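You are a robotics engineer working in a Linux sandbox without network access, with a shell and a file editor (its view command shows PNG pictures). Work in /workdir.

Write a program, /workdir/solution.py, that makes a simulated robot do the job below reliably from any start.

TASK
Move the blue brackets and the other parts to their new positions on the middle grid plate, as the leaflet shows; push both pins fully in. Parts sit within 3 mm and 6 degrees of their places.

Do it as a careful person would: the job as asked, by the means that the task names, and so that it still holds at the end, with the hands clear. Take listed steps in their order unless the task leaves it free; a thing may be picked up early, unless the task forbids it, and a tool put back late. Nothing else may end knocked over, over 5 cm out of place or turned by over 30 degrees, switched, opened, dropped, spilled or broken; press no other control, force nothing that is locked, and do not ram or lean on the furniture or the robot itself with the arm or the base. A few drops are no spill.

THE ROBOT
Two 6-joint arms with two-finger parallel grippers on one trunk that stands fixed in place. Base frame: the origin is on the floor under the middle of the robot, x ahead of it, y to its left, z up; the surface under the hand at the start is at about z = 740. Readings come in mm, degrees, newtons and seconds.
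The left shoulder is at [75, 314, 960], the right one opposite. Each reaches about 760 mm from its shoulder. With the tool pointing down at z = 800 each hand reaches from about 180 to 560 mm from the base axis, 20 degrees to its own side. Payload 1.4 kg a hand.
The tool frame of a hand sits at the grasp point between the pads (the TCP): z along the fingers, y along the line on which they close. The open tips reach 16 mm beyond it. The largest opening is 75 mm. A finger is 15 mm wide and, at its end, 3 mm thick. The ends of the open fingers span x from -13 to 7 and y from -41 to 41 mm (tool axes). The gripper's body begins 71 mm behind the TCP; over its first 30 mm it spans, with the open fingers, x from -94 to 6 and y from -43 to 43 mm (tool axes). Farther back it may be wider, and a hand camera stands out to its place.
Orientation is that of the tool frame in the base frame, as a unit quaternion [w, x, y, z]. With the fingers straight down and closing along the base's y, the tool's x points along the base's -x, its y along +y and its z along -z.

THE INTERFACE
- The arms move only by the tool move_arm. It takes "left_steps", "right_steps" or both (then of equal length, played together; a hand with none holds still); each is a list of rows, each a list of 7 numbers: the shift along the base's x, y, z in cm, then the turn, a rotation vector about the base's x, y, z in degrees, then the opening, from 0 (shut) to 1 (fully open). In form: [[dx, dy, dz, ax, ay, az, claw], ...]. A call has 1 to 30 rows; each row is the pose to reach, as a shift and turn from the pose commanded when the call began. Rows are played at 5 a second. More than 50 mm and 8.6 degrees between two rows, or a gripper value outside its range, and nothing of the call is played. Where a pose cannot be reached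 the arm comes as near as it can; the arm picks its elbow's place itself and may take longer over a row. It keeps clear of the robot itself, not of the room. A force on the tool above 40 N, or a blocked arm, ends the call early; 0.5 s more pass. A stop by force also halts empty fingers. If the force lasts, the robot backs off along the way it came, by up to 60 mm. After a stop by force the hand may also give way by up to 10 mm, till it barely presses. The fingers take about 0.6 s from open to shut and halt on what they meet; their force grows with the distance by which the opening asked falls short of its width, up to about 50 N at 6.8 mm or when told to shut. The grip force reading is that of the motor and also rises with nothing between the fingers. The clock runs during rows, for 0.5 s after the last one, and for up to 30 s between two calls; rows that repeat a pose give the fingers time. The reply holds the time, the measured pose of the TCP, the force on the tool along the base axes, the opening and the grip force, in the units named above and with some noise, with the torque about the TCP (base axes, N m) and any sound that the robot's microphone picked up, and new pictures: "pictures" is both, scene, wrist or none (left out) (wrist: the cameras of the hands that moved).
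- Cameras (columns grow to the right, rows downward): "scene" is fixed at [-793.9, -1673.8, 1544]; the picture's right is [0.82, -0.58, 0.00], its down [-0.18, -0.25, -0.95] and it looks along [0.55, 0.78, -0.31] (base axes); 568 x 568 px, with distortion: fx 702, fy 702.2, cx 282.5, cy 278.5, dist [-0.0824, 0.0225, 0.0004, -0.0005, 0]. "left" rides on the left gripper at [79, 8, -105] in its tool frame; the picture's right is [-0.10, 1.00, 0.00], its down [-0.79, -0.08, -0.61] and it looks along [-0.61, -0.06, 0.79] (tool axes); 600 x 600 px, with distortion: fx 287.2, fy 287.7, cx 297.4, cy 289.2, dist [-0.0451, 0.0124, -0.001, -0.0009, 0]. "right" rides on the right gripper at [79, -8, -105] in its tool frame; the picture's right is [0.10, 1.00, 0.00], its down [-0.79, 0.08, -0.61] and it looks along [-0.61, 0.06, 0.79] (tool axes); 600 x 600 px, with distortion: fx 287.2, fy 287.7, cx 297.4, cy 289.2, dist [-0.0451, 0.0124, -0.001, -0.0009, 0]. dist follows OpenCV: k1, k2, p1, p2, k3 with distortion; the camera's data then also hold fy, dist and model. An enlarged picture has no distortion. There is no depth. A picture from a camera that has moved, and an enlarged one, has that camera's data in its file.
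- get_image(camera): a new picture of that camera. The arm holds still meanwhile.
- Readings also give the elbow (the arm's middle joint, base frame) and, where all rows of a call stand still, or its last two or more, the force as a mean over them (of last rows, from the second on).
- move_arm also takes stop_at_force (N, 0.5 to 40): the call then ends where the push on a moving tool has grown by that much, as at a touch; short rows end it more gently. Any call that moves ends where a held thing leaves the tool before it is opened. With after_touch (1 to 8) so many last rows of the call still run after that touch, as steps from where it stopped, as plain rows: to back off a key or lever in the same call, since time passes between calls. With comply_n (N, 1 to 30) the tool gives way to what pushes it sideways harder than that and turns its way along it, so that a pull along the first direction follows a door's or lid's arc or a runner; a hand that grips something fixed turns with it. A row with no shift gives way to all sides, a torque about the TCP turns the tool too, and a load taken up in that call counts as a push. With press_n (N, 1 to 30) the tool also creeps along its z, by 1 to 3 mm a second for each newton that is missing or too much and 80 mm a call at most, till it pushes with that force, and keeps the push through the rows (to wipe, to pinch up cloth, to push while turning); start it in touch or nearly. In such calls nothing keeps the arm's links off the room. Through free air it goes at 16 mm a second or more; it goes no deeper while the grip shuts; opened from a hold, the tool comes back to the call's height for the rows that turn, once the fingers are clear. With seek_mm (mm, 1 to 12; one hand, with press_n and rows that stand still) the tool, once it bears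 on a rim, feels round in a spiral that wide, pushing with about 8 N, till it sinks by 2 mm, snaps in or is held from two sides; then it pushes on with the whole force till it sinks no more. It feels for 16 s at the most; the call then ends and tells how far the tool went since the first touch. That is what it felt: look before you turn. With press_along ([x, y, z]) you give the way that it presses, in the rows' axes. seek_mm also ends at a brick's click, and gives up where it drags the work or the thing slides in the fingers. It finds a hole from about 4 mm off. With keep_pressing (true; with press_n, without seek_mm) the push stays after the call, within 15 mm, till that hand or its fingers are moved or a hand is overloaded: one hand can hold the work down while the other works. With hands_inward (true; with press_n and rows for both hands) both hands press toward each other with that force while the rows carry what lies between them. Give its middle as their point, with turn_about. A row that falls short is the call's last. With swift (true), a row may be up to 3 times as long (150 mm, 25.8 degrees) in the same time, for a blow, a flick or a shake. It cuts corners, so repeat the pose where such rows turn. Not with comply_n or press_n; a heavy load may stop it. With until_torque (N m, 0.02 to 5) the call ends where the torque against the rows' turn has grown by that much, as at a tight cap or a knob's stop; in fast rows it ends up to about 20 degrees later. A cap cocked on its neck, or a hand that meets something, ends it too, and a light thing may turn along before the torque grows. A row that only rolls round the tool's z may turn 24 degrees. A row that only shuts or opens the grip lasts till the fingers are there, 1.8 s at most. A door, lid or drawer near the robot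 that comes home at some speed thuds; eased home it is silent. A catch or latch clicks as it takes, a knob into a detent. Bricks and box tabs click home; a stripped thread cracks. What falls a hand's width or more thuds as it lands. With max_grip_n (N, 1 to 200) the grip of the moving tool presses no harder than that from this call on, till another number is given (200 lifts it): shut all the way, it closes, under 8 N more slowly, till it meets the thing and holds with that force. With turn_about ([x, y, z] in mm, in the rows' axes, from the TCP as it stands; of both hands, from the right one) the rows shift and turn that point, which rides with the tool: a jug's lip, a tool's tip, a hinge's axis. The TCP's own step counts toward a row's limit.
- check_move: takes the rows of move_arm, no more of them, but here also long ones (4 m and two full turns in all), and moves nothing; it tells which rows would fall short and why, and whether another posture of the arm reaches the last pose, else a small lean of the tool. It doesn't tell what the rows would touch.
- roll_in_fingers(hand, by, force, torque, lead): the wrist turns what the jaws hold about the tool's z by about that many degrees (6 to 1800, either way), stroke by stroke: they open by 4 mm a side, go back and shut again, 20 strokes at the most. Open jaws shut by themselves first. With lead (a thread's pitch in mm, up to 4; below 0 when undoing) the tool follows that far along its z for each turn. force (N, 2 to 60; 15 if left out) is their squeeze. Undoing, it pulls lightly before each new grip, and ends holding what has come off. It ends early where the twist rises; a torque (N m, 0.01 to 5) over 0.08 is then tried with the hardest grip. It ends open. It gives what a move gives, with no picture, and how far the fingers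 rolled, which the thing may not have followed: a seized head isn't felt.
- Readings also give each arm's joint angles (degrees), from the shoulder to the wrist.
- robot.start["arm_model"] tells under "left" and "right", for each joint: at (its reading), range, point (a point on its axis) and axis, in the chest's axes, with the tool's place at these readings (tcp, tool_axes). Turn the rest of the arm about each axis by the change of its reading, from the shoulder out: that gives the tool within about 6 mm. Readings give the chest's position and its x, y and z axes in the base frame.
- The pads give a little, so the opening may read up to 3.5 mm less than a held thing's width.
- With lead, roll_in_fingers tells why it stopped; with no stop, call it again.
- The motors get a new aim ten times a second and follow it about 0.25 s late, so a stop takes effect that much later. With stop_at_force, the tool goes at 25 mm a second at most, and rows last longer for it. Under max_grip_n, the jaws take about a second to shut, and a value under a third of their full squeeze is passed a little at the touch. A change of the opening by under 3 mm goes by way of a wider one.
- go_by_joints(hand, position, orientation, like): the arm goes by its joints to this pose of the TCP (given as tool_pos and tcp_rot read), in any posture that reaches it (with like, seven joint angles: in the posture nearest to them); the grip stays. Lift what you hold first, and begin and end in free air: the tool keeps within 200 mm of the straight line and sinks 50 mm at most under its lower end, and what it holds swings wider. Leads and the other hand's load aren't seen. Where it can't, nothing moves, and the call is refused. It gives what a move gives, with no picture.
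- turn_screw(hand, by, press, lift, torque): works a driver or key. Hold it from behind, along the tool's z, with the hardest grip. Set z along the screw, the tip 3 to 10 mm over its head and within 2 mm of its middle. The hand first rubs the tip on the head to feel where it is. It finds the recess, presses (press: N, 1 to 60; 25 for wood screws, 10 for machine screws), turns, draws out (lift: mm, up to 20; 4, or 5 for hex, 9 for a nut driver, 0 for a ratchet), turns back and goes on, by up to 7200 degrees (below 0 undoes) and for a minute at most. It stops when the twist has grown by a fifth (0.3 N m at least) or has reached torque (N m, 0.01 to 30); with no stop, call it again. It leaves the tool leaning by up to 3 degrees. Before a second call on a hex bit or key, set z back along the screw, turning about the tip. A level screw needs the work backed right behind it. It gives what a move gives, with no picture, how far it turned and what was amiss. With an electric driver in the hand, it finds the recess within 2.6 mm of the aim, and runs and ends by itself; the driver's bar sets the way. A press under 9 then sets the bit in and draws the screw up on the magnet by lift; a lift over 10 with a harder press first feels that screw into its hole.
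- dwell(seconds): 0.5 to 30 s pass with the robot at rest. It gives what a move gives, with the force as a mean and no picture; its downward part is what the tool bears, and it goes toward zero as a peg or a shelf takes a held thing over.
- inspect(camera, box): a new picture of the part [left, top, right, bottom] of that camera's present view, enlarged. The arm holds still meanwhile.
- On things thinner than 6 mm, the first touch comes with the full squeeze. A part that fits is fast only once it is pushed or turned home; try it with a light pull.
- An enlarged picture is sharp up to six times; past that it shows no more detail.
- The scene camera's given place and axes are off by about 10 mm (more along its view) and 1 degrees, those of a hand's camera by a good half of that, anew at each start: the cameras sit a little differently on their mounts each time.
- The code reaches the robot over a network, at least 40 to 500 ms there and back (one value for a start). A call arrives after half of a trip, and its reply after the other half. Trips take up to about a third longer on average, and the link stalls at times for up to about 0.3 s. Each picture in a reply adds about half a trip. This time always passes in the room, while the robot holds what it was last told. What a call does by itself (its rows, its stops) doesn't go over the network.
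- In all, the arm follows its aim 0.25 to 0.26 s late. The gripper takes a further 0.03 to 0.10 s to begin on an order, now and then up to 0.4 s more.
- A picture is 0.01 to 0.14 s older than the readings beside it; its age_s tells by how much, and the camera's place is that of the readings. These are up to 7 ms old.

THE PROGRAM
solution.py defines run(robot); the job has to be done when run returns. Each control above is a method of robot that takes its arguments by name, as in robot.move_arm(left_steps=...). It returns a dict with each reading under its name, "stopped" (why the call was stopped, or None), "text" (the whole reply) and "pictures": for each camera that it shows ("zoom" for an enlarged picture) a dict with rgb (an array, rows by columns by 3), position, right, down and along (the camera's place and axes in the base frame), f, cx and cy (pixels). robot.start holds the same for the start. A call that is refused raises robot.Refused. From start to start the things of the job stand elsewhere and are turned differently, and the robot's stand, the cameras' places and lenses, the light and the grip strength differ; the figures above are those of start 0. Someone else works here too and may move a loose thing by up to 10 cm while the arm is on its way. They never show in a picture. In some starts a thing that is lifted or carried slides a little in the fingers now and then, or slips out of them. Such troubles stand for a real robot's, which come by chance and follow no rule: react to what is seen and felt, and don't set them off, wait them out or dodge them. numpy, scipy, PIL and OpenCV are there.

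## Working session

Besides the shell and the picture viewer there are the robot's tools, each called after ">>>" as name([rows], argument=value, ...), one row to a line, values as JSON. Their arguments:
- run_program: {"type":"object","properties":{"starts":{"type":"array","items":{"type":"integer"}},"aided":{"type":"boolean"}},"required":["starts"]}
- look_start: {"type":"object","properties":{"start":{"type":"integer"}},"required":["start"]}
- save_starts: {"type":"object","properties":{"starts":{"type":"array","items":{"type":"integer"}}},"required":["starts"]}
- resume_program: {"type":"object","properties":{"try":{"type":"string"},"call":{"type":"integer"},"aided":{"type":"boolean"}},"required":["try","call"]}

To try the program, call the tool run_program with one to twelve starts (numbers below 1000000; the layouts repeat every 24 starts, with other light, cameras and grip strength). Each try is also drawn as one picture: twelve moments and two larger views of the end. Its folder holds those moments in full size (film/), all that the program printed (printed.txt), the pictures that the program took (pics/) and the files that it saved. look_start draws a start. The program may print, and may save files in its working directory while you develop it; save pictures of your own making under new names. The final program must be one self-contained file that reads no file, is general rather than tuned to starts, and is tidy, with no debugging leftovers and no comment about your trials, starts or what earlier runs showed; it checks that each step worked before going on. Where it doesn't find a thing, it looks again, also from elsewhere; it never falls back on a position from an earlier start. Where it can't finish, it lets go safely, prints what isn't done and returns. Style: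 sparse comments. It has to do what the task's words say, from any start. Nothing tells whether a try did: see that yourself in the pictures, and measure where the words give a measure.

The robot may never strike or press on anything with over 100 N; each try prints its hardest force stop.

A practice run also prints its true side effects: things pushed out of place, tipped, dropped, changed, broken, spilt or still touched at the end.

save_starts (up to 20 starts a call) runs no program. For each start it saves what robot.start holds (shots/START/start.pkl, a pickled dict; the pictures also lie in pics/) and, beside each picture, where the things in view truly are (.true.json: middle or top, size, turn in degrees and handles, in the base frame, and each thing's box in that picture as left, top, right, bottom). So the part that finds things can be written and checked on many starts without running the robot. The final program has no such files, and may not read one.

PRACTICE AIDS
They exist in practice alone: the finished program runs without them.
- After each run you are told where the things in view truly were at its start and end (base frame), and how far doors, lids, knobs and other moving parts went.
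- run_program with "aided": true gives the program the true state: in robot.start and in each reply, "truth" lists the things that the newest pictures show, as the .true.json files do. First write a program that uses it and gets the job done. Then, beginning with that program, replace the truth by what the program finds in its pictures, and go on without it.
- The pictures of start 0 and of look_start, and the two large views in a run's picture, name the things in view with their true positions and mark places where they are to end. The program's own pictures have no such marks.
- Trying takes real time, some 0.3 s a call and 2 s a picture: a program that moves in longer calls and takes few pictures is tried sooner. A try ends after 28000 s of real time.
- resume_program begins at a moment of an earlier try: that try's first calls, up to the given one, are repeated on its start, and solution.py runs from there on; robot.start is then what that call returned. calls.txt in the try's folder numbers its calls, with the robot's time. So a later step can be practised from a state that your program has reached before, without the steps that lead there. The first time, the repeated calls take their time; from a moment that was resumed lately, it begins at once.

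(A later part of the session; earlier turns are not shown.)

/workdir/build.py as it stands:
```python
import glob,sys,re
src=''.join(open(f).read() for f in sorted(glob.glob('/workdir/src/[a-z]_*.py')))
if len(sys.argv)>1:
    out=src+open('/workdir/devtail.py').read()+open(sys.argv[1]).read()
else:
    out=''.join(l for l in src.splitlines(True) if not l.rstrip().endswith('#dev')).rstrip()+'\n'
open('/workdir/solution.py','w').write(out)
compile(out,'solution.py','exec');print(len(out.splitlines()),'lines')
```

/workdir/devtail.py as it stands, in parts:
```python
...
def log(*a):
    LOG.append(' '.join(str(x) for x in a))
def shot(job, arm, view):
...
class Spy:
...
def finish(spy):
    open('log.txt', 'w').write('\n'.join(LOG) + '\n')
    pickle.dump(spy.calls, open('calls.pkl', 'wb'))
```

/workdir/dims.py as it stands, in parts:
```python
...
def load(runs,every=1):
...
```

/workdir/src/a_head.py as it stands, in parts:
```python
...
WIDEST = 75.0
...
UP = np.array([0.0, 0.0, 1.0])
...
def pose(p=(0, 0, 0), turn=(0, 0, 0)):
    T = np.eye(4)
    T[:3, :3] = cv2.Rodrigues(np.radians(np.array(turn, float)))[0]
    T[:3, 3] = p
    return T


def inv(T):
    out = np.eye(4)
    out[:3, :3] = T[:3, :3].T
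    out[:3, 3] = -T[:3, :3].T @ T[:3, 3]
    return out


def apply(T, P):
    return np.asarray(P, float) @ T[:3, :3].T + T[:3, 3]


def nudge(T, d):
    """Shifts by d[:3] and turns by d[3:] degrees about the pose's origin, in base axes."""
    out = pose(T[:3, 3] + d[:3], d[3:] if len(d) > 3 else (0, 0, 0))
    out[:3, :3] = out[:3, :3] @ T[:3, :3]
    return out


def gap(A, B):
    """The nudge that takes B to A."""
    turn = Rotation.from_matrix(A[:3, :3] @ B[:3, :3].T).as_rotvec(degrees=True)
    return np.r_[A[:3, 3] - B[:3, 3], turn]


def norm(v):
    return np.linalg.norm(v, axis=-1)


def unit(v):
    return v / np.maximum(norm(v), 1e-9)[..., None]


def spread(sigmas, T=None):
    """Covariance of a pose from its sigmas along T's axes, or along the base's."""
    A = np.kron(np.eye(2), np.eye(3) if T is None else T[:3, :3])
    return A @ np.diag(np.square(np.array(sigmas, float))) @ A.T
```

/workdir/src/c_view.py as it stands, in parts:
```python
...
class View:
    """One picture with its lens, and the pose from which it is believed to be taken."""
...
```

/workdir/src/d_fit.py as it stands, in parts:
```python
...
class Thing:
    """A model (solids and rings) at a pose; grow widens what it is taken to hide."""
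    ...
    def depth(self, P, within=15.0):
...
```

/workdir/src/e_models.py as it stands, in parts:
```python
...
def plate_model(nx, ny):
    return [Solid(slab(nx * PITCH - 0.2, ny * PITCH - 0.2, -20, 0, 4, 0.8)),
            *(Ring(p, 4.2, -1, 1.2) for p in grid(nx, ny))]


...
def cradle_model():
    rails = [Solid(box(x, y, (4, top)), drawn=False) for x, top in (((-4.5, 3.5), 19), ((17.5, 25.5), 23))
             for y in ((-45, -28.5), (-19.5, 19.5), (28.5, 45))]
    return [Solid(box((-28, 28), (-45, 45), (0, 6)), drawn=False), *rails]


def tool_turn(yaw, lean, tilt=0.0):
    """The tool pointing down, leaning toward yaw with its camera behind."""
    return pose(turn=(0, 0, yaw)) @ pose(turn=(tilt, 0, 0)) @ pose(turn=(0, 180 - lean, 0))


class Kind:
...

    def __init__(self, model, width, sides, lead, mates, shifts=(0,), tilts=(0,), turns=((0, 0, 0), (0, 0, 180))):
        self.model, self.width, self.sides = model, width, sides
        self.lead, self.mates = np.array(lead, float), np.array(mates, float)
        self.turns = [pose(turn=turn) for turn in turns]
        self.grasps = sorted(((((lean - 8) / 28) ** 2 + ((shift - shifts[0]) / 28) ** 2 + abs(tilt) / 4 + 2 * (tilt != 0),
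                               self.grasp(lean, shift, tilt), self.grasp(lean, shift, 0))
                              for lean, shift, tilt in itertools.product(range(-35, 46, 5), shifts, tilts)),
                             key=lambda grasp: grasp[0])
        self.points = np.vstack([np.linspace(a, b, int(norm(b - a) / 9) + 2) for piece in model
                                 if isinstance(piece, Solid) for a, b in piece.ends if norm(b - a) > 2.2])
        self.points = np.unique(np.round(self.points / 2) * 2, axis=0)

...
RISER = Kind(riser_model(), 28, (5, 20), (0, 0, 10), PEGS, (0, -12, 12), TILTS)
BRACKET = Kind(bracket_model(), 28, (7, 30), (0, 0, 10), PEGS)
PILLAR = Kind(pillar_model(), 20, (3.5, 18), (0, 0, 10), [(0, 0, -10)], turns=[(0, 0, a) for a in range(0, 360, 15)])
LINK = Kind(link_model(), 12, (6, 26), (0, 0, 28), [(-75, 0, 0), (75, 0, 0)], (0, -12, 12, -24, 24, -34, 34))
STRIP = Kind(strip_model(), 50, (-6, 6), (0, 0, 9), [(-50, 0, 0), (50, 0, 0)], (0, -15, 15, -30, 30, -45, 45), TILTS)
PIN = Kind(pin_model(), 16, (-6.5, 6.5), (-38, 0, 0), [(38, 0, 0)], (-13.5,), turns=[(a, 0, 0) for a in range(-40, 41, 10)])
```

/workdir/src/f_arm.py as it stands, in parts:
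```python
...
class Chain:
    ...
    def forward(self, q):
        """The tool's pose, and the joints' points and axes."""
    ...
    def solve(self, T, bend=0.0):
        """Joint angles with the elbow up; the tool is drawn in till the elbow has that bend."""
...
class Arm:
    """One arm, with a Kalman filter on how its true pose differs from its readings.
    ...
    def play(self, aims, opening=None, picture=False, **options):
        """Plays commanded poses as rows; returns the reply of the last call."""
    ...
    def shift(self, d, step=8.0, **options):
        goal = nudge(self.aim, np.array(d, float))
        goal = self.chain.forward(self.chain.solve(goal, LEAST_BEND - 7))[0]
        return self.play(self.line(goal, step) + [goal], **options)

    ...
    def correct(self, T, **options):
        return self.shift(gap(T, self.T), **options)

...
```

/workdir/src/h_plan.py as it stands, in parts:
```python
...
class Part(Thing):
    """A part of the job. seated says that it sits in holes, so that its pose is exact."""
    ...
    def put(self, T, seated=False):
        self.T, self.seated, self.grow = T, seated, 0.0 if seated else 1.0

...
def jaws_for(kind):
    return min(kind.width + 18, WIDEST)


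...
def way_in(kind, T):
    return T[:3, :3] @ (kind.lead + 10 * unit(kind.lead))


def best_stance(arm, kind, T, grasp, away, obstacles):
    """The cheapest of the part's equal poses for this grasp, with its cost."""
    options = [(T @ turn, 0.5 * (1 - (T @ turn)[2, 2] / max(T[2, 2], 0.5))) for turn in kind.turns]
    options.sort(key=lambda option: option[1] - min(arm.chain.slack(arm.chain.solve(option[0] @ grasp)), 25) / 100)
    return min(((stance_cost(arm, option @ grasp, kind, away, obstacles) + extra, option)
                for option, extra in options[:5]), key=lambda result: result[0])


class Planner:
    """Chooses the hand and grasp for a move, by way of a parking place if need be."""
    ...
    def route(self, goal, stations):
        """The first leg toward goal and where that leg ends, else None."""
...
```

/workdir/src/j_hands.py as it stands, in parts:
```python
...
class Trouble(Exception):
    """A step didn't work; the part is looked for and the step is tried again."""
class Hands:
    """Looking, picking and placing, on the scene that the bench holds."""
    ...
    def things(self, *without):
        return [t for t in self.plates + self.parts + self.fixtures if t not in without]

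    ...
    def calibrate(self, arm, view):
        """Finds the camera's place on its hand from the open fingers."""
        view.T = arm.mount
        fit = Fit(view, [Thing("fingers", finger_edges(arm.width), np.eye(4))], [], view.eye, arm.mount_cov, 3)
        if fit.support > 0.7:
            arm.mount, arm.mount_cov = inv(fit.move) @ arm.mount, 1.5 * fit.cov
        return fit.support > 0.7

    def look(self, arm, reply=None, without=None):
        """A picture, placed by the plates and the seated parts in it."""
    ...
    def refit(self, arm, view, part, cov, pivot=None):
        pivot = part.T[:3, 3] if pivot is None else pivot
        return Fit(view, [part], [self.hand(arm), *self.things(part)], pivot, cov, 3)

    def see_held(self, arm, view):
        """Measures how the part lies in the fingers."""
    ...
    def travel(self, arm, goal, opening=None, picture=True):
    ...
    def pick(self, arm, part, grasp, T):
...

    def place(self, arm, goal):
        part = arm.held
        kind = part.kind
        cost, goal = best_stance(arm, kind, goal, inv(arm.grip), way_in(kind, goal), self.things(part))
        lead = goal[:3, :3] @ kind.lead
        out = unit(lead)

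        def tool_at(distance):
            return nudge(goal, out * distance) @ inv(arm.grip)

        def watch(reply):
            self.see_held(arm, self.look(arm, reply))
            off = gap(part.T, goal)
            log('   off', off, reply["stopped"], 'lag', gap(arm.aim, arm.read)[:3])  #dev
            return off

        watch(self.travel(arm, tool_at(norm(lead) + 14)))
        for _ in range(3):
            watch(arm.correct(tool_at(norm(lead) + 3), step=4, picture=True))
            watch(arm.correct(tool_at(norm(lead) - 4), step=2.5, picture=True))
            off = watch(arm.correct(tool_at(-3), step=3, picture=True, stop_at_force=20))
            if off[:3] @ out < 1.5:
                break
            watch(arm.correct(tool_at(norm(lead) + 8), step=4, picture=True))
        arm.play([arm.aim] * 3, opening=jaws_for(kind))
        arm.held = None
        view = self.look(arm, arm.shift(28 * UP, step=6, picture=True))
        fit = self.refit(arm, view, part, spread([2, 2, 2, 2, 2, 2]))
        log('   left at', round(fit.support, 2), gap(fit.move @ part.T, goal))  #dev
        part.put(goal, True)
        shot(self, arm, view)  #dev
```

```bash
cd /workdir && python3 - <<'E'
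s=open('src/j_hands.py').read()
i=s.index('    def place(self, arm, goal):')
s=s[:i]+'''    def place(self, arm, goal):
        """Lines the held part up before its seat and feeds it in, looking after each step."""
        part, kind = arm.held, arm.held.kind
        goal = best_stance(arm, kind, goal, inv(arm.grip), way_in(kind, goal), self.things(part))[1]
        out, clear = goal[:3, :3] @ unit(kind.lead), norm(kind.lead)

        def tool_at(distance):
            return nudge(goal, out * distance) @ inv(arm.grip)

        def watch(reply):
            self.see_held(arm, self.look(arm, reply))
            miss = apply(part.T, kind.mates) - apply(goal, kind.mates)
            log('   off', gap(part.T, goal), reply["stopped"], 'lag', gap(arm.aim, arm.read)[:3])  #dev
            return norm(np.cross(miss, out)).max(), (miss @ out).max()

        def go(distance):
            return watch(arm.correct(tool_at(distance), step=3, picture=True))

        def push():
            return -gap(arm.aim, arm.read)[:3] @ out

        watch(self.travel(arm, tool_at(clear + 14)))
        for _ in range(4):
            for _ in range(4):
                aside, height = go(clear + 3)
                if aside < 2 and height < clear + 6:
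                    break
            free = push()
            aside, height = go(clear - 4)
            for _ in range(int(clear / 9) + 3):
                if height < 0.9 or push() - free > 13:
                    break
                aside, height = go(max(height - 9, -3))
            if height < 1.5 and aside < kind.play:
                break
            log('   again', aside, height)  #dev
            arm.shift(out * (max(push() - free, 0) + max(clear - height, 0) + 5), step=4)
        if push() - free > 4:
            arm.shift(out * (push() - free - 3))
        arm.play([arm.aim] * 3, opening=jaws_for(kind))
        arm.held = None
        view = self.look(arm, arm.shift(28 * UP, step=6, picture=True))
        fit = self.refit(arm, view, part, spread([2, 2, 2, 2, 2, 2]))
        log('   left at', round(fit.support, 2), gap(fit.move @ part.T, goal))  #dev
        if fit.support < 0.6 or norm(gap(fit.move @ part.T, goal)[:3]) > 3:
            raise Trouble(f"the {part.name} didn't go into its seat")
        part.put(goal, True)
        shot(self, arm, view)  #dev
'''
open('src/j_hands.py','w').write(s)
def sub(f,a,b,cnt=1):
    s=open(f).read(); assert a in s,(f,a); open(f,'w').write(s.replace(a,b,cnt))
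sub('src/e_models.py','lead, mates, shifts=(0,), tilts=(0,), turns=((0, 0, 0), (0, 0, 180))):\n        self.model, self.width, self.sides = model, width, sides','lead, mates, shifts=(0,), tilts=(0,), turns=((0, 0, 0), (0, 0, 180)), play=2.5):\n        self.model, self.width, self.sides, self.play = model, width, sides, play')
sub('src/e_models.py','(0, -12, 12, -24, 24, -34, 34))','(0, -12, 12, -24, 24, -34, 34), play=1.5)')
E
cat > exp1.py <<'E'
def run(robot):
    robot = Spy(robot)
    try:
        J = Hands(robot); Y = (0, 0, 90)
        for a in J.arms: log('cal', J.calibrate(a, View(robot.start['pictures'][a.hand])))
        tr = {t['name']: t for t in robot.start['truth']['things']} if isinstance(robot.start['truth'], dict) else {t['name']: t for t in robot.start['truth']}
        J.plates = [Thing('mid', plate_model(4, 6), pose((520, 40, 760))), Thing('rp', plate_model(4, 3), pose((560, -215, 760))), Thing('lp', plate_model(4, 3), pose((560, 295, 760)))]
        c = tr['pin cradle']; C = pose((*c['centre'][:2], 740), (0, 0, c['yaw'] + 90)); J.fixtures = [Thing('cradle', cradle_model(), C, 1)]
        P = {n: Part(n, k, T, k not in (LINK, STRIP, PIN)) for n, k, T in [('b1', BRACKET, pose((485, 270, 760), Y)), ('b2', BRACKET, pose((610, 345, 760))), ('b3', BRACKET, pose((510, -165, 760))), ('red', RISER, pose((635, -240, 760), Y)), ('yel', RISER, pose((610, 245, 760))), ('p1', PILLAR, pose((485, -265, 760))), ('p2', PILLAR, pose((535, -265, 760))),
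          ('link', LINK, pose((*tr['drilled link']['centre'][:2], 740), (0, 0, tr['drilled link']['yaw']))), ('strip', STRIP, pose((*tr['test strip']['centre'][:2], 752), (0, 0, tr['test strip']['yaw']))),
          *[(f'pin{k}', PIN, C @ pose((-1, k * 24, 24), (0, -17, 0)) @ pose((-11, 0, 0))) for k in (-1, 1)]]}
        J.parts = list(P.values())
        for a, s in zip(J.arms[::-1], (-1, 1)):
            for p, yaw, lean in (((470, 260, 900), 0, 10), ((480, 130, 900), -25, 15)):
                J.look(a, J.travel(a, pose(np.array(p) * (1, s, 1)) @ tool_turn(yaw * s, lean)))
        goals = [('yel', pose((545, -10, 760), Y)), ('red', pose((545, 140, 760), Y)), ('b1', pose((545, -10, 780), Y)), ('b2', pose((545, 140, 780), Y)), ('link', pose((545, 65, 789), Y)), ('pin-1', pose((531, -10, 803))), ('pin1', pose((531, 140, 803))), ('b3', pose((470, -85, 760))), ('p2', pose((445, 115, 760))), ('p1', pose((445, 15, 760))), ('strip', pose((445, 65, 778.2), Y))]
        for n, g in goals:
            p = P[n]; obs = J.things(p); st = []
            if p.kind in (RISER, BRACKET): st = [pose((x, y, 760), Y) for x in (445, 495) for y in (-60, -10, 40, 90)]
            if p.kind is LINK: st = [pose((470, y, 760), Y) for y in (0, 40)]
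            st = [T for T in st if min(o.depth(apply(T, p.kind.points)).min() for o in obs if isinstance(o, Part)) > 5]
            try:
                for _ in range(2):
                    (cost, arm, G, src), to = Planner(J.arms, p, obs).route(g, st)
                    log(n, arm.hand, round(cost, 1), 'lean', round(np.degrees(np.arctan2(G[0, 2], -G[2, 2]))), 'tilt', round(np.degrees(np.arcsin(G[1, 2]))), to[:3, 3], 'call', len(robot.calls))
                    J.pick(arm, p, G, src); J.place(arm, to)
                    if to is g: break
            except Trouble as e:
                log('TROUBLE', e); print(e, len(robot.calls))
                shot(J, arm, J.look(arm, arm.shift(60 * UP, picture=True)))
                if p.kind in (RISER, BRACKET, LINK, PILLAR): break
                arm.held = None
        J.travel(arm, arm.home, picture=False)
    finally:
        finish(robot)
E
python3 build.py exp1.py; cat > t19.py <<'E'
exec(open('lab.py').read())
class R: pass
r=R();r.start=pickle.load(open('shots/3/start.pkl','rb'));A={h:Arm(r,h) for h in('left','right')}
for h,s in(('left',1),('right',-1)):
  for p,y,l in(((500,100,800),-60,40),((450,400,780),20,10),((545,0,800),-90,45)):
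    T=pose(np.array(p)*(1,s,1))@tool_turn(y*s,l);c=A[h].chain;print(gap(c.forward(c.solve(T,18))[0],T))
E
python3 t19.py
```

```text
1048 lines
[-0.01 -0.    0.01  0.    0.    0.  ]
[-0.   -0.    0.02 -0.    0.   -0.  ]
[ 0.01 -0.01  0.    0.    0.    0.  ]
[-0.01  0.04 -0.03  0.    0.01  0.  ]
[ 0.01  0.03 -0.01  0.   -0.    0.  ]
[-0.04  0.05 -0.05 -0.    0.01  0.  ]
```

>>> run_program(starts=[0,1], aided=true)

```text
start 0: the program ran to its end; ended at 502 s after 187 calls; force stops 0; side effects: none; picture: runs/012_start0/film.png
truly, at the start (base frame, mm): fork bracket middle [485.0, 270.0, 774.0], turned -90.0 degrees; fork bracket middle [510.0, -165.0, 774.0], turned 0.0 degrees; fork bracket middle [610.0, 345.0, 774.0], turned 0.0 degrees; riser middle [635.0, -240.0, 765.0], turned -90.0 degrees; riser middle [610.0, 245.0, 765.0], turned 0.0 degrees; rest pillar middle [485.0, -265.0, 768.0], turned -90.0 degrees; rest pillar middle [535.0, -265.0, 768.0], turned -90.0 degrees; test strip middle [664.0, 437.0, 755.0], turned 19.0 degrees; drilled link middle [491.0, -387.0, 753.0], turned -26.0 degrees; clevis pin middle [490.0, 468.0, 764.0], turned -102.0 degrees; clevis pin middle [480.0, 421.0, 764.0], turned -102.0 degrees; pin cradle middle [486.0, 444.0, 751.0], turned -102.0 degrees
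truly, at the end (base frame, mm): fork bracket middle [545.0, -10.0, 794.0], turned -90.0 degrees; fork bracket middle [470.0, -85.0, 774.0], turned 0.0 degrees; fork bracket middle [545.0, 140.0, 794.0], turned -90.0 degrees; riser middle [545.0, 140.0, 765.0], turned -90.0 degrees; riser middle [545.0, -10.0, 765.0], turned -90.0 degrees; rest pillar middle [445.0, 15.0, 768.0], turned -45.0 degrees; rest pillar middle [445.0, 115.0, 768.0], turned -45.0 degrees; test strip middle [445.0, 65.0, 781.0], turned -90.0 degrees; drilled link middle [546.0, 64.0, 802.0], turned 90.0 degrees; clevis pin middle [542.0, 139.0, 801.0], turned -90.0 degrees; clevis pin middle [538.0, -10.0, 802.0], turned -91.0 degrees; pin cradle middle [488.0, 442.0, 751.0], turned -109.0 degrees
the pin-1 didn't go into its seat 119
the pin1 didn't go into its seat 136

start 1: the program ran to its end; ended at 151 s after 57 calls; force stops 1, the hardest at 40 N; side effects: none; picture: runs/012_start1/film.png
truly, at the start (base frame, mm): fork bracket middle [485.0, 270.0, 774.0], turned -90.0 degrees; fork bracket middle [510.0, -165.0, 774.0], turned 0.0 degrees; fork bracket middle [610.0, 345.0, 774.0], turned 0.0 degrees; riser middle [635.0, -240.0, 765.0], turned -90.0 degrees; riser middle [610.0, 245.0, 765.0], turned 0.0 degrees; rest pillar middle [485.0, -265.0, 768.0], turned -90.0 degrees; rest pillar middle [535.0, -265.0, 768.0], turned -90.0 degrees; test strip middle [693.0, 448.0, 755.0], turned 24.0 degrees; drilled link middle [471.0, -399.0, 753.0], turned 11.0 degrees; clevis pin middle [383.0, 369.0, 764.0], turned -88.0 degrees; clevis pin middle [385.0, 321.0, 764.0], turned -88.0 degrees; pin cradle middle [386.0, 345.0, 751.0], turned -88.0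 degrees
truly, at the end (base frame, mm): fork bracket middle [504.0, 206.0, 766.0], turned -151.0 degrees; fork bracket middle [510.0, -165.0, 774.0], turned 0.0 degrees; fork bracket middle [610.0, 345.0, 774.0], turned 0.0 degrees; riser middle [545.0, 140.0, 765.0], turned -90.0 degrees; riser middle [545.0, -10.0, 765.0], turned -90.0 degrees; rest pillar middle [485.0, -265.0, 768.0], turned -90.0 degrees; rest pillar middle [535.0, -265.0, 768.0], turned -90.0 degrees; test strip middle [693.0, 448.0, 755.0], turned 24.0 degrees; drilled link middle [471.0, -399.0, 753.0], turned 11.0 degrees; clevis pin middle [383.0, 369.0, 764.0], turned -88.0 degrees; clevis pin middle [385.0, 321.0, 764.0], turned -88.0 degrees; pin cradle middle [386.0, 345.0, 751.0], turned -88.0 degrees
the b1 slipped out of the fingers 55
```

```bash
cd /workdir && sed -n '/^link/,$p' runs/012_start0/log.txt | grep -v -e '  look' | cut -c1-130 | awk '/\[shot/{sh=$2; next} {print $0, sh}' | grep -v -e 'held .* \[.*w' | head -110; echo; sed -n '/^b1/,$p' runs/012_start1/log.txt | cut -c1-220
```

```text
link right 2.9 lean 45 tilt 0 [545.  65. 789.] call 65 
   loose 270 1.0 [ 0.3 -0.7  1.  -0.2 -0.1  0.2] 
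   at grasp [-0.7  0.2 -0.2 -0.   0.  -0.1] [-0.2  0.6  1.2] 38]
   shut [-0.6  0.6 -0.5  0.  -0.1 -0. ] [-0.1 -0.1 -0.5] 11.8 38]
   lifted [-3.4  0.6 14.7  0.1  0.8 -0.1] [ 0.7  0.9 -3. ] 11.8 None 39]
   off [-2.4 -8.2 33.9 -1.8  0.5 -0.9] None lag [1.3 3.7 4.9] 40]
   off [ 2.   0.2 34.1  0.3 -0.4 -0.1] None lag [-0.6  3.5  1.8] 41]
   off [-0.9  0.1 27.5  0.4  0.1 -0.1] None lag [0.7 3.2 5.1] 42]
   off [ 1.4  1.6 29.8  0.3 -0.2  0.1] None lag [-0.3  1.5  0.2] 43]
   off [-0.7  1.  21.1  0.8  0.1  0.1] None lag [-0.2  2.   1.3] 44]
   off [-0.4 -0.5 14.4 -0.6  0.1  0.3] None lag [ 0.4  1.6 -0.7] 45]
   off [-0.4  0.1  1.  -0.5 -0.3  0.1] None lag [0.8 2.1 3.8] 46]
   off [-0.1  1.8  0.1  0.1 -0.3  0.1] None lag [0.3 1.7 1.4] 47]
   again 1.7912556422419768 0.23272668454342238 47]
   off [-2.4 -0.4 30.   0.5  0.3  0. ] None lag [0.9 2.3 5.2] 48]
   off [ 1.8  0.  37.5  0.6 -0.5 -0.1] None lag [0.6 1.1 0.5] 49]
   off [ 0.4 -1.6 30.5 -0.9  0.6  0.1] None lag [-0.3  1.2  0.2] 50]
   off [ 0.1 -1.3 19.9 -0.1 -0.2 -0.2] None lag [0.7 2.5 3.8] 51]
   off [ 1.1 -0.4 13.1 -0.6 -0.3 -0. ] None lag [-0.3  2.4  1.6] 52]
   off [ 0.4  0.9  5.2 -0.1 -0.1 -0.2] None lag [-0.6  2.   1.4] 53]
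   off [-0.7  1.6 -0.1  0.1 -0.2 -0.2] None lag [-0.1  1.9 -0.7] 54]
   again 1.8235812412875603 0.000911840255412244 54]
   off [-1.2 -0.  34.3 -0.3  0.6  0.2] None lag [0.4 0.8 2. ] 55]
   off [-1.6 -1.  29.2 -0.1  0.7  0.2] None lag [1.3 2.6 3.7] 56]
   off [ 0.3 -0.7 28.1  0.2 -0.1 -0. ] None lag [2.2 2.1 5.5] 57]
   off [ 0.8 -0.8 25.4  0.6 -0.4 -0.2] None lag [2.5 2.3 5.3] 58]
   off [ 1.3  0.6 23.3  0.6 -0.3 -0.1] None lag [1.  2.  1.1] 59]
   off [-0.9 -1.4  9.5 -1.5  0.5 -0. ] None lag [1.8 1.8 4.4] 60]
   off [-0.2  2.1  1.  -0.4 -0.4 -0. ] None lag [1.3 2.2 5.3] 61]
   off [ 1.   2.1  1.9  0.3 -0.2 -0.1] None lag [0.2 1.3 1.4] 62]
   off [ 0.   1.3  0.1  0.2 -0.1 -0.1] None lag [-0.   0.5 -0.8] 63]
   left at 0.91 [-0.8  0.7 -0.4  0.3  0.2  0.2] 63]
pin-1 left 0.7 lean 25 tilt 0 [531. -10. 803.] call 101 64]
   loose 90 0.93 [-0.1  0.7 -0.4 -0.2 -0.9 -0.1] 64]
   at grasp [ 2.   0.1  0.4 -0.  -0.5 -0.3] [-0.3 -0.1  1.7] 65]
   shut [ 2.5 -0.2  1.  -0.2 -0.7 -0.3] [1.  0.8 0.6] 14.9 65]
   lifted [-2.6 -1.6 17.5 -0.5  0.7 -0.1] [ 1.2  1.7 -2.3] 14.8 None 66]
   off [-52.2   3.7  -1.2   1.   -0.3  -0.1] None lag [ 1.8  0.1 -1.4] 67]
   off [-39.7  -1.3  -0.7   0.1  -1.1   0.7] None lag [ 0.5  0.2 -1. ] 68]
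   off [-33.   -0.6  -0.4  -0.1  -2.5   1.9] None lag [ 0.4  0.7 -0.5] 69]
   off [-23.2   0.7   0.5  -0.3   0.   -0. ] None lag [ 0.5  0.2 -1. ] 70]
   off [-13.6  -0.   -0.6   0.2   1.6  -0. ] None lag [ 0.8  0.6 -1.3] 71]
   off [-7.6 -0.1 -1.1  0.   1.4 -0.2] None lag [ 3.1 -0.1 -0.9] 72]
   off [-0.5 -0.1 -1.4 -0.1  0.4 -0.1] None lag [ 5.  -0.1  0.4] 73]
   left at 0.96 [-3.1 -0.4 -2.9 -0.5 -0.4 -0.4] 73]
TROUBLE the pin-1 didn't go into its seat 73]
pin1 left 0.5 lean 15 tilt 0 [531. 140. 803.] call 120 74]
   loose 94 0.99 [-2.7 -0.3 -0.9 -0.4 -0.2  6. ] 74]
   at grasp [ 1.1 -1.2  0.5 -0.1 -0.3  0.1] [-1.1 -0.7  5.2] 75]
   shut [ 2.5 -0.8  1.1 -0.4 -0.7  0.1] [-1.6 -0.6  5.5] 14.5 75]
   lifted [-1.3 -0.4 15.1 -0.3  0.4  0.2] [ 0.8  0.3 -2. ] 14.5 None 76]
   off [-51.8   2.1   0.8   0.6  -0.4   0.1] None lag [ 0.9  0.2 -2.1] 77]
   off [-39.3  -1.   -0.9   0.2  -0.    0.4] None lag [-0.1  0.  -1.8] 78]
   off [-33.7  -0.2  -0.6   0.3  -3.1   1.2] None lag [ 0.4  0.2 -1.8] 79]
   off [-31.2  -0.1   0.5  -0.5   0.9   0.5] None lag [ 7.3 -0.1 -3. ] 80]
   off [-17.6  -0.2  -0.7  -0.5  -1.3  -0.1] None lag [ 3.2  0.2 -2.5] 81]
   off [-8.8 -0.2 -0.4  0.2 -0.1 -0. ] None lag [ 3.9  0.2 -2.6] 82]
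   off [ 1.8 -0.3 -0.8  0.2 -0.4  0. ] None lag [ 2.5  0.8 -2.2] 83]
   left at 1.0 [ 1.  -0.6 -3.1  0.3 -0.4 -0.3] 83]
TROUBLE the pin1 didn't go into its seat 83]
b3 right 0.1 lean 10 tilt 0 [470. -85. 760.] call 137 84]
   at grasp [ 0.4  0.2  0.7 -0.1 -0.2 -0.4] [-1.1  0.1  1.3] 85]
   shut [ 0.7 -0.1  0.2 -0.1 -0.1 -0.3] [-4.3 -2.   1.1] 27.9 85]
   lifted [ 0.3  0.3 14.6 -0.2  0.2 -0.2] [ 0.6 -0.4 -2.9] 27.9 None 86]
   off [ 1.   0.1 25.6  0.2 -0.2  0.2] None lag [ 0.  -0.5 -2.1] 87]
   off [ 0.2 -0.2 11.5  0.3 -0.4  0.1] None lag [ 0.2 -0.5 -0.6] 88]
   off [ 0.5  0.1  5.9 -0.3  0.2 -0. ] None lag [-0.  -1.2 -0.2] 89]
   off [ 0.2 -0.  -0.3 -0.1 -0.1 -0. ] None lag [-0.9  0.1 -2.3] 90]
   left at 0.98 [ 0.3 -0.1 -0.4 -0.1 -0.4 -0.1] 90]
p2 right 1.0 lean 25 tilt 0 [445. 115. 760.] call 149 91]
   at grasp [-0.4  0.   0.1  0.   0.   0.3] [-2.9  0.1  0.3] 92]
   shut [ 0.1 -0.3 -1.  -0.1 -0.3  0.2] [-1.9 -1.4  1.1] 18.7 92]
   lifted [-0.8 -0.5 15.3 -0.2 -0.   0.2] [-0.1  0.  -1.7] 18.7 None 93]
   off [ 2.6 -4.9 25.7  0.1 -1.  -0.3] None lag [ 0.6  1.6 -1.7] 94]
   off [ 1.5 -1.4 12.4 -1.1  0.7 -0. ] None lag [-0.4  2.  -0.5] 95]
   off [-1.2 -1.1  8.1 -0.7  0.5  0.2] None lag [-0.   2.3  2.6] 96]
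   off [-1.1 -0.8  4.8 -0.6  0.4  0.1] None lag [1.4 3.2 3.8] 97]
   off [-0.5 -0.6  0.5 -0.3 -0.3  0. ] None lag [1.5 4.5 1.4] 98]
   left at 0.99 [ 0.3  0.6 -0.9 -0.2  0.6 -0.1] 98]
p1 right 0.5 lean 15 tilt 0 [445.  15. 760.] call 161 99]
   at grasp [ 0.6  0.5 -0.2  0.1  0.3  0. ] [0.1 0.  1.1] 100]
   shut [ 0.4 -0.4 -1.  -0.2  0.3 -0.3] [-1.1  0.2  2.2] 18.9 100]
   lifted [ 0.2 -0.7 14.8 -0.3  0.7 -0.4] [ 1.8  0.5 -2. ] 18.9 None 101]
   off [ 2.5 -4.5 25.3 -1.7 -0.2 -0.6] None lag [-0.1  1.1 -1.1] 102]
   off [ 0.4 -0.1 12.3  0.1  0.1 -0.1] None lag [-0.6  1.6 -0.7] 103]
   off [ 0.3  0.1  7.4 -0.1  0.1 -0. ] None lag [-0.5  0.9 -1.8] 104]
   off [ 0.2  0.1 -0.  -0.2  0.2  0.1] None lag [-0.5  0.7 -3.2] 105]
   left at 0.99 [ 0.4  0.5 -0.5 -0.   0.9  0.1] 105]
strip left 1.6 lean 40 tilt 0 [445.   65.  778.2] call 172 106]
   loose 284 0.96 [ 0.2 -0.2 -0.1  0.3 -0.2 -0.5] 106]
   at grasp [ 0.3  0.5 -0.8  0.4  0.1 -0. ] [-4.9 -0.6  1.7] 107]
   shut [ 1.6  0.2 -0.5  0.4 -0.1 -0.2] [ 0.  -0.8  0.6] 49.3 107]
   lifted [-0.4  0.1 14.3  0.3  0.5 -0.2] [-0.8  0.1 -3.1] 49.3 None 108]
   off [-0.6  3.4 22.6  1.1  0.2  0.4] None lag [ 0.4 -0.9 -2. ] 109]
   off [ 0.4  0.3 11.9  0.2 -0.1  0.1] None lag [ 0.3 -1.2 -1.5] 110]
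   off [-0.4 -0.9  4.1 -0.3 -0.  -0.1] None lag [ 0.1 -1.4 -0.6] 111]
   off [-0.4 -0.8 -0.2 -0.3  0.  -0. ] None lag [ 0.3 -1.1 -3.1] 112]
   left at 0.99 [-0.4 -0.8 -0.6 -0.  -0.2 -0.1] 112]

b1 left 2.7 lean 45 tilt 0 [545. -10. 780.] call 47
   look left 435 0.94 1 [ 1.9 -1.2  2.2 -0.6 -0.5  0.2]
   [shot 23]
   at grasp [ 0.1  1.  -0.3  0.3 -0.  -0. ] [ 0.5 -0.1 -2.1]
   look left 300 0.9 1 [-0.  -1.1  0.1 -0.2  0.1  0. ]
   shut [ 0.1  0.1 -0.3  0.1  0.   0. ] [1.4 0.4 0. ] 28.1
   held b1 150 1.0 [ 0.2  0.  -0.7  0.1 -0.1  0.2] w 28.1 F [1.4 0.4 0. ]
   [shot 24]
   lifted [ 0.4  1.  18.3  0.4  0.   0.1] [ 1.1  0.1 -2.7] 28.1 None
   !! call 55 stopped in row 14 (left hand): the held thing left the tool; the commanded pose is now the measured one | 
TROUBLE the b1 slipped out of the fingers
   look left 402 0.93 1 [-0.4  0.   0.4  0.1  0.1  0.1]
   [shot 25]
```

View /workdir/runs/012_start0/film.png

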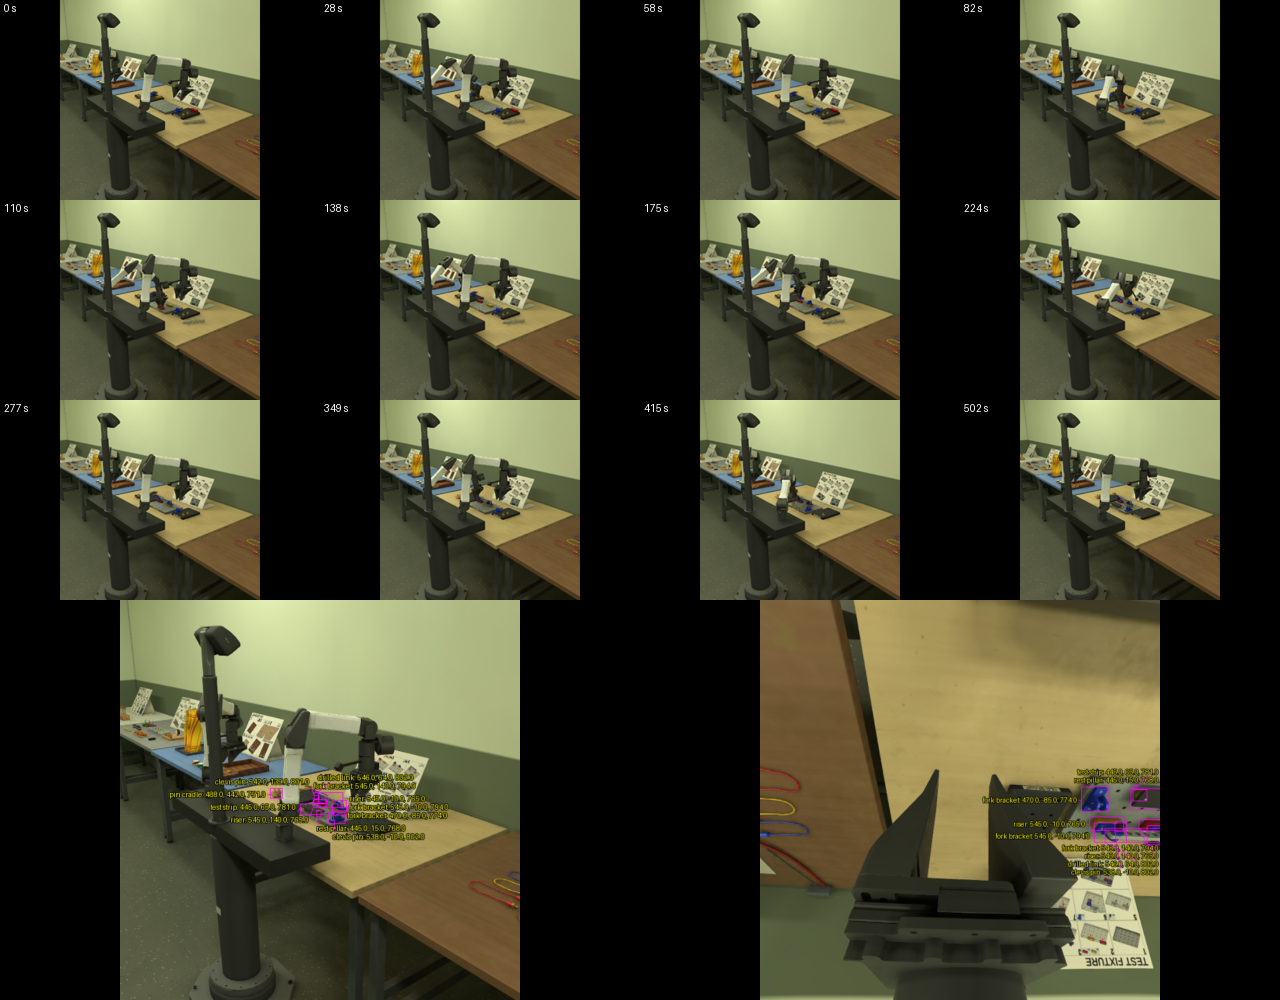

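```bash
cd /workdir && python3 - <<'E'
import cv2,numpy as np,pickle
ims=[cv2.imread(f'/workdir/runs/012_start{s}/s{k:03d}.jpg')[150:750,150:750] for s,k in ((1,25),(0,74),(0,84))]
cv2.imwrite('/workdir/pics/a.png',np.hstack(ims))
C=pickle.load(open('/workdir/runs/012_start1/calls.pkl','rb'))
print(C[54][2]['text'][:900]); print(C[53][2]['left_tool_pos'],C[54][2]['left_tool_pos'],len(C[54][1]['left_steps']))
print([t for t in C[55][2]['truth']['things'] if 'bracket' in t['name']] if isinstance(C[55][2]['truth'],dict) else [t for t in C[55][2]['truth'] if 'bracket' in t['name']])
E
```

```text
t: 141.8
left_tool_pos: [549.7, 76.5, 843.8]
left_tcp_rot: [0.258, 0.657, 0.656, -0.266]
left_contact_force: [5.6, -1.1, 0.1]
left_ft_torque: [-0.03, 0.03, 0.04]
left_gripper_width: 0.0
left_finger_force: 41.8
left_joint angles: [16.0, 58.0, 0.0, 53.4, 54.8, 48.3, -68.8]
left_elbow: [294.0, 232.5, 1099.9]
right_tool_pos: [289.6, -426.1, 965.1]
right_tcp_rot: [-0.007, -0.007, 1.0, 0.007]
right_contact_force: [0.5, -0.4, 0.1]
right_ft_torque: [-0.01, 0.03, 0.04]
right_gripper_width: 45.6
right_finger_force: 0.1
right_joint angles: [-24.9, 7.4, 0.0, 100.2, 73.5, 89.6, -25.6]
right_elbow: [109.7, -323.2, 1220.5]
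left joints allow a turn about the tool's z of: [40.0, -50.0]
chest position: [0.1, -0.1, 960.1]
chest axes: [[1.0, -0.0001, 0.0], [0.0001, 1.0, -0.0001], [0.0, 0.0001, 1.0]]
stops so far: 1, the hardest at 40 N
stopped in row 14 (left hand): the held thing left the tool; the command
[485.9, 275.0, 799.5] [549.7, 76.5, 843.8] 20
[{'name': 'fork bracket', 'centre': [504.0, 206.0, 766.0], 'size': [70.0, 28.0, 47.0], 'yaw': -151.0, 'tilt': 117, 'foot_top_z': [733.0, 799.0]}, {'name': 'fork bracket', 'centre': [510.0, -165.0, 774.0], 'size': [70.0, 28.0, 47.0], 'yaw': 0.0, 'tilt': 0, 'foot_top_z': [750.0, 797.0]}, {'name': 'fork bracket', 'centre': [610.0, 345.0, 774.0], 'size': [70.0, 28.0, 47.0], 'yaw': 0.0, 'tilt': 0, 'foot_top_z': [750.0, 797.0]}]
```

View /workdir/pics/a.png

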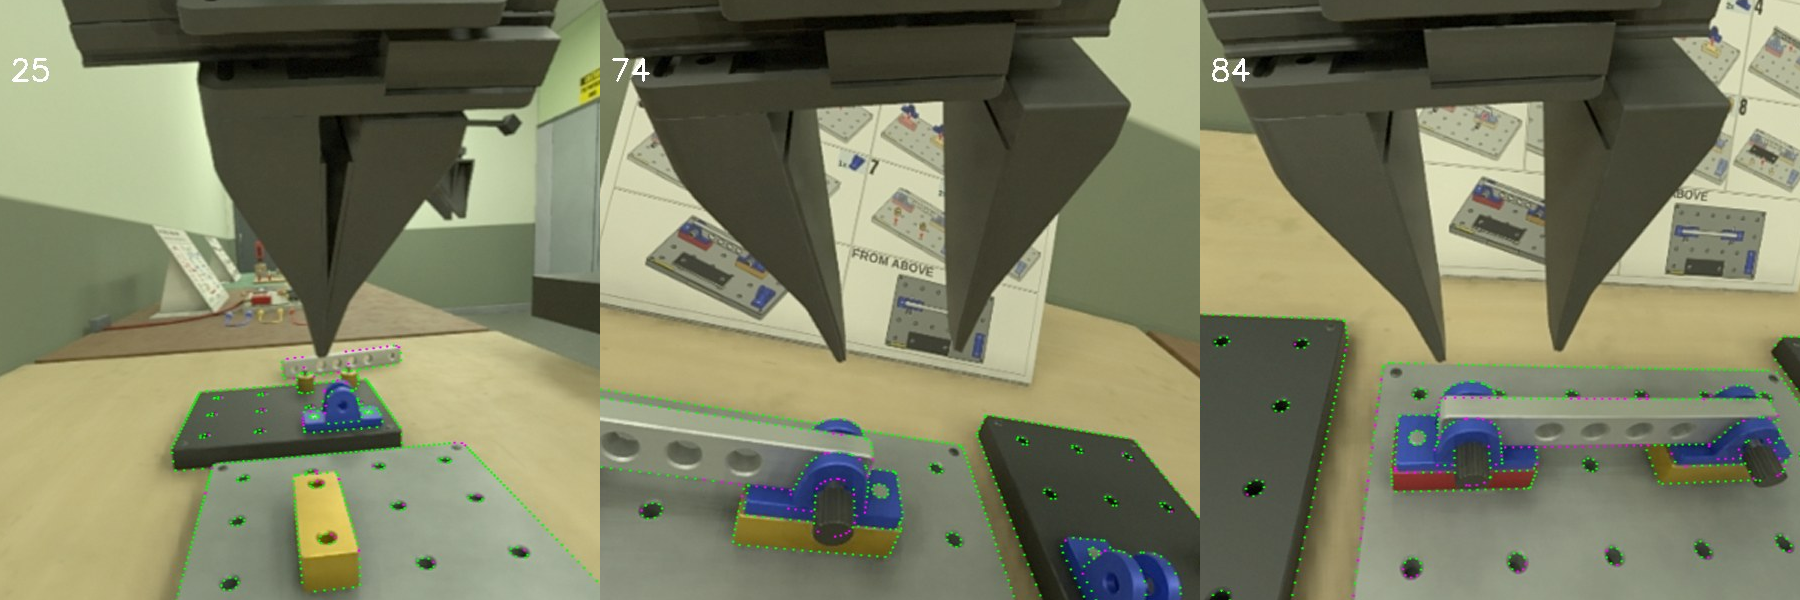

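```bash
cd /workdir && python3 - <<'E'
def sub(f,a,b,cnt=1):
    s=open(f).read(); assert a in s,(f,a); open(f,'w').write(s.replace(a,b,cnt))
sub('src/j_hands.py','''        fit = self.refit(arm, view, part, spread([2, 2, 2, 2, 2, 2]))
''','''        if kind is PIN:
            return self.push_home(arm, part, goal)
        fit = self.refit(arm, view, part, spread([2, 2, 2, 2, 2, 2]))
''')
sub('src/j_hands.py','if height < 1.5 and aside < kind.play:','if height < (6 if kind is PIN else 1.5) and aside < kind.play:')
sub('src/e_models.py','play=1.5)','play=2.0)')
open('src/j_hands.py','a').write('''
    def push_home(self, arm, pin, goal):
        """Presses on the pin's head with the shut fingertips till it stops."""
        axis = goal[:3, 0]
        turn = tool_turn(np.degrees(np.arctan2(axis[1], axis[0])), 38)
        home = pose(apply(goal, (-16, 0, 0)) - 5 * UP - apply(turn, (-8.2, 0, 16))) @ turn
        self.look(arm, self.travel(arm, nudge(home, 16 * UP - 26 * axis), 0))
        self.look(arm, arm.correct(nudge(home, -20 * axis), step=4, picture=True))
        self.look(arm, arm.correct(nudge(home, -9 * axis), step=4, picture=True))
        for beyond in (8, 6):
            view = self.look(arm, arm.correct(nudge(home, beyond * axis), step=2.5, picture=True))
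            log('   pushed', gap(arm.T, home), 'lag', gap(arm.aim, arm.read)[:3], arm.force)  #dev
        shot(self, arm, view)  #dev
        arm.shift(-32 * axis, step=5)
        view = self.look(arm, self.travel(arm, pose(goal[:3, 3] + 40 * UP) @ tool_turn(0, 25), WIDEST))
        pin.put(goal)
        fit = self.refit(arm, view, pin, spread([3, 0.4, 0.4, 0.1, 0.5, 0.5], goal))
        log('   pin at', round(fit.support, 2), fit.nudge)  #dev
        pin.put(goal, True)
        shot(self, arm, view)  #dev
''')
sub('exp1.py',', 803)))',', 802)))',2)
s=open('exp1.py').read()
i=s.index("            except Trouble as e:")
s=s[:i]+'''            except Trouble as e:
                log('TROUBLE', e); print(e, len(robot.calls))
                arm.held = None; J.parts.remove(p)
                if p.kind in (RISER, BRACKET, LINK) and n != 'b3': skip |= {'link', 'pin-1', 'pin1'}
                if p.kind is RISER: low.add(g[1, 3])
                arm.shift(30 * UP, opening=WIDEST)
                m = (p.T[:3, 3] + arm.T[:3, 3]) / 2
                r = J.travel(arm, pose((m[0] - 50, m[1], 880)) @ tool_turn(np.degrees(np.arctan2(m[1] - arm.chain.points[0][1], m[0] - 75)), 10))
                v = J.look(arm, r); shot(J, arm, v)
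                pickle.dump((n, r, v.T, arm.T), open(f'drop{len(robot.calls)}.pkl', 'wb'))
                nm = {RISER: 'riser', BRACKET: 'bracket', LINK: 'link', PIN: 'clevis', STRIP: 'strip', PILLAR: 'pillar'}[p.kind]
                log('TRUTH', [(t['centre'], t['yaw'], t['tilt']) for t in (r['truth']['things'] if isinstance(r['truth'], dict) else r['truth']) if nm in t['name']])
        J.travel(arm, arm.home, picture=False)
    finally:
        finish(robot)
'''
s=s.replace("        for n, g in goals:\n","        skip, low = set(), set()\n        for n, g in goals:\n            if n in skip: continue\n            if n in ('b1', 'b2') and g[1, 3] in low: g[2, 3] = 760\n")
open('exp1.py','w').write(s)
E
python3 build.py exp1.py
```

```text
1080 lines
```

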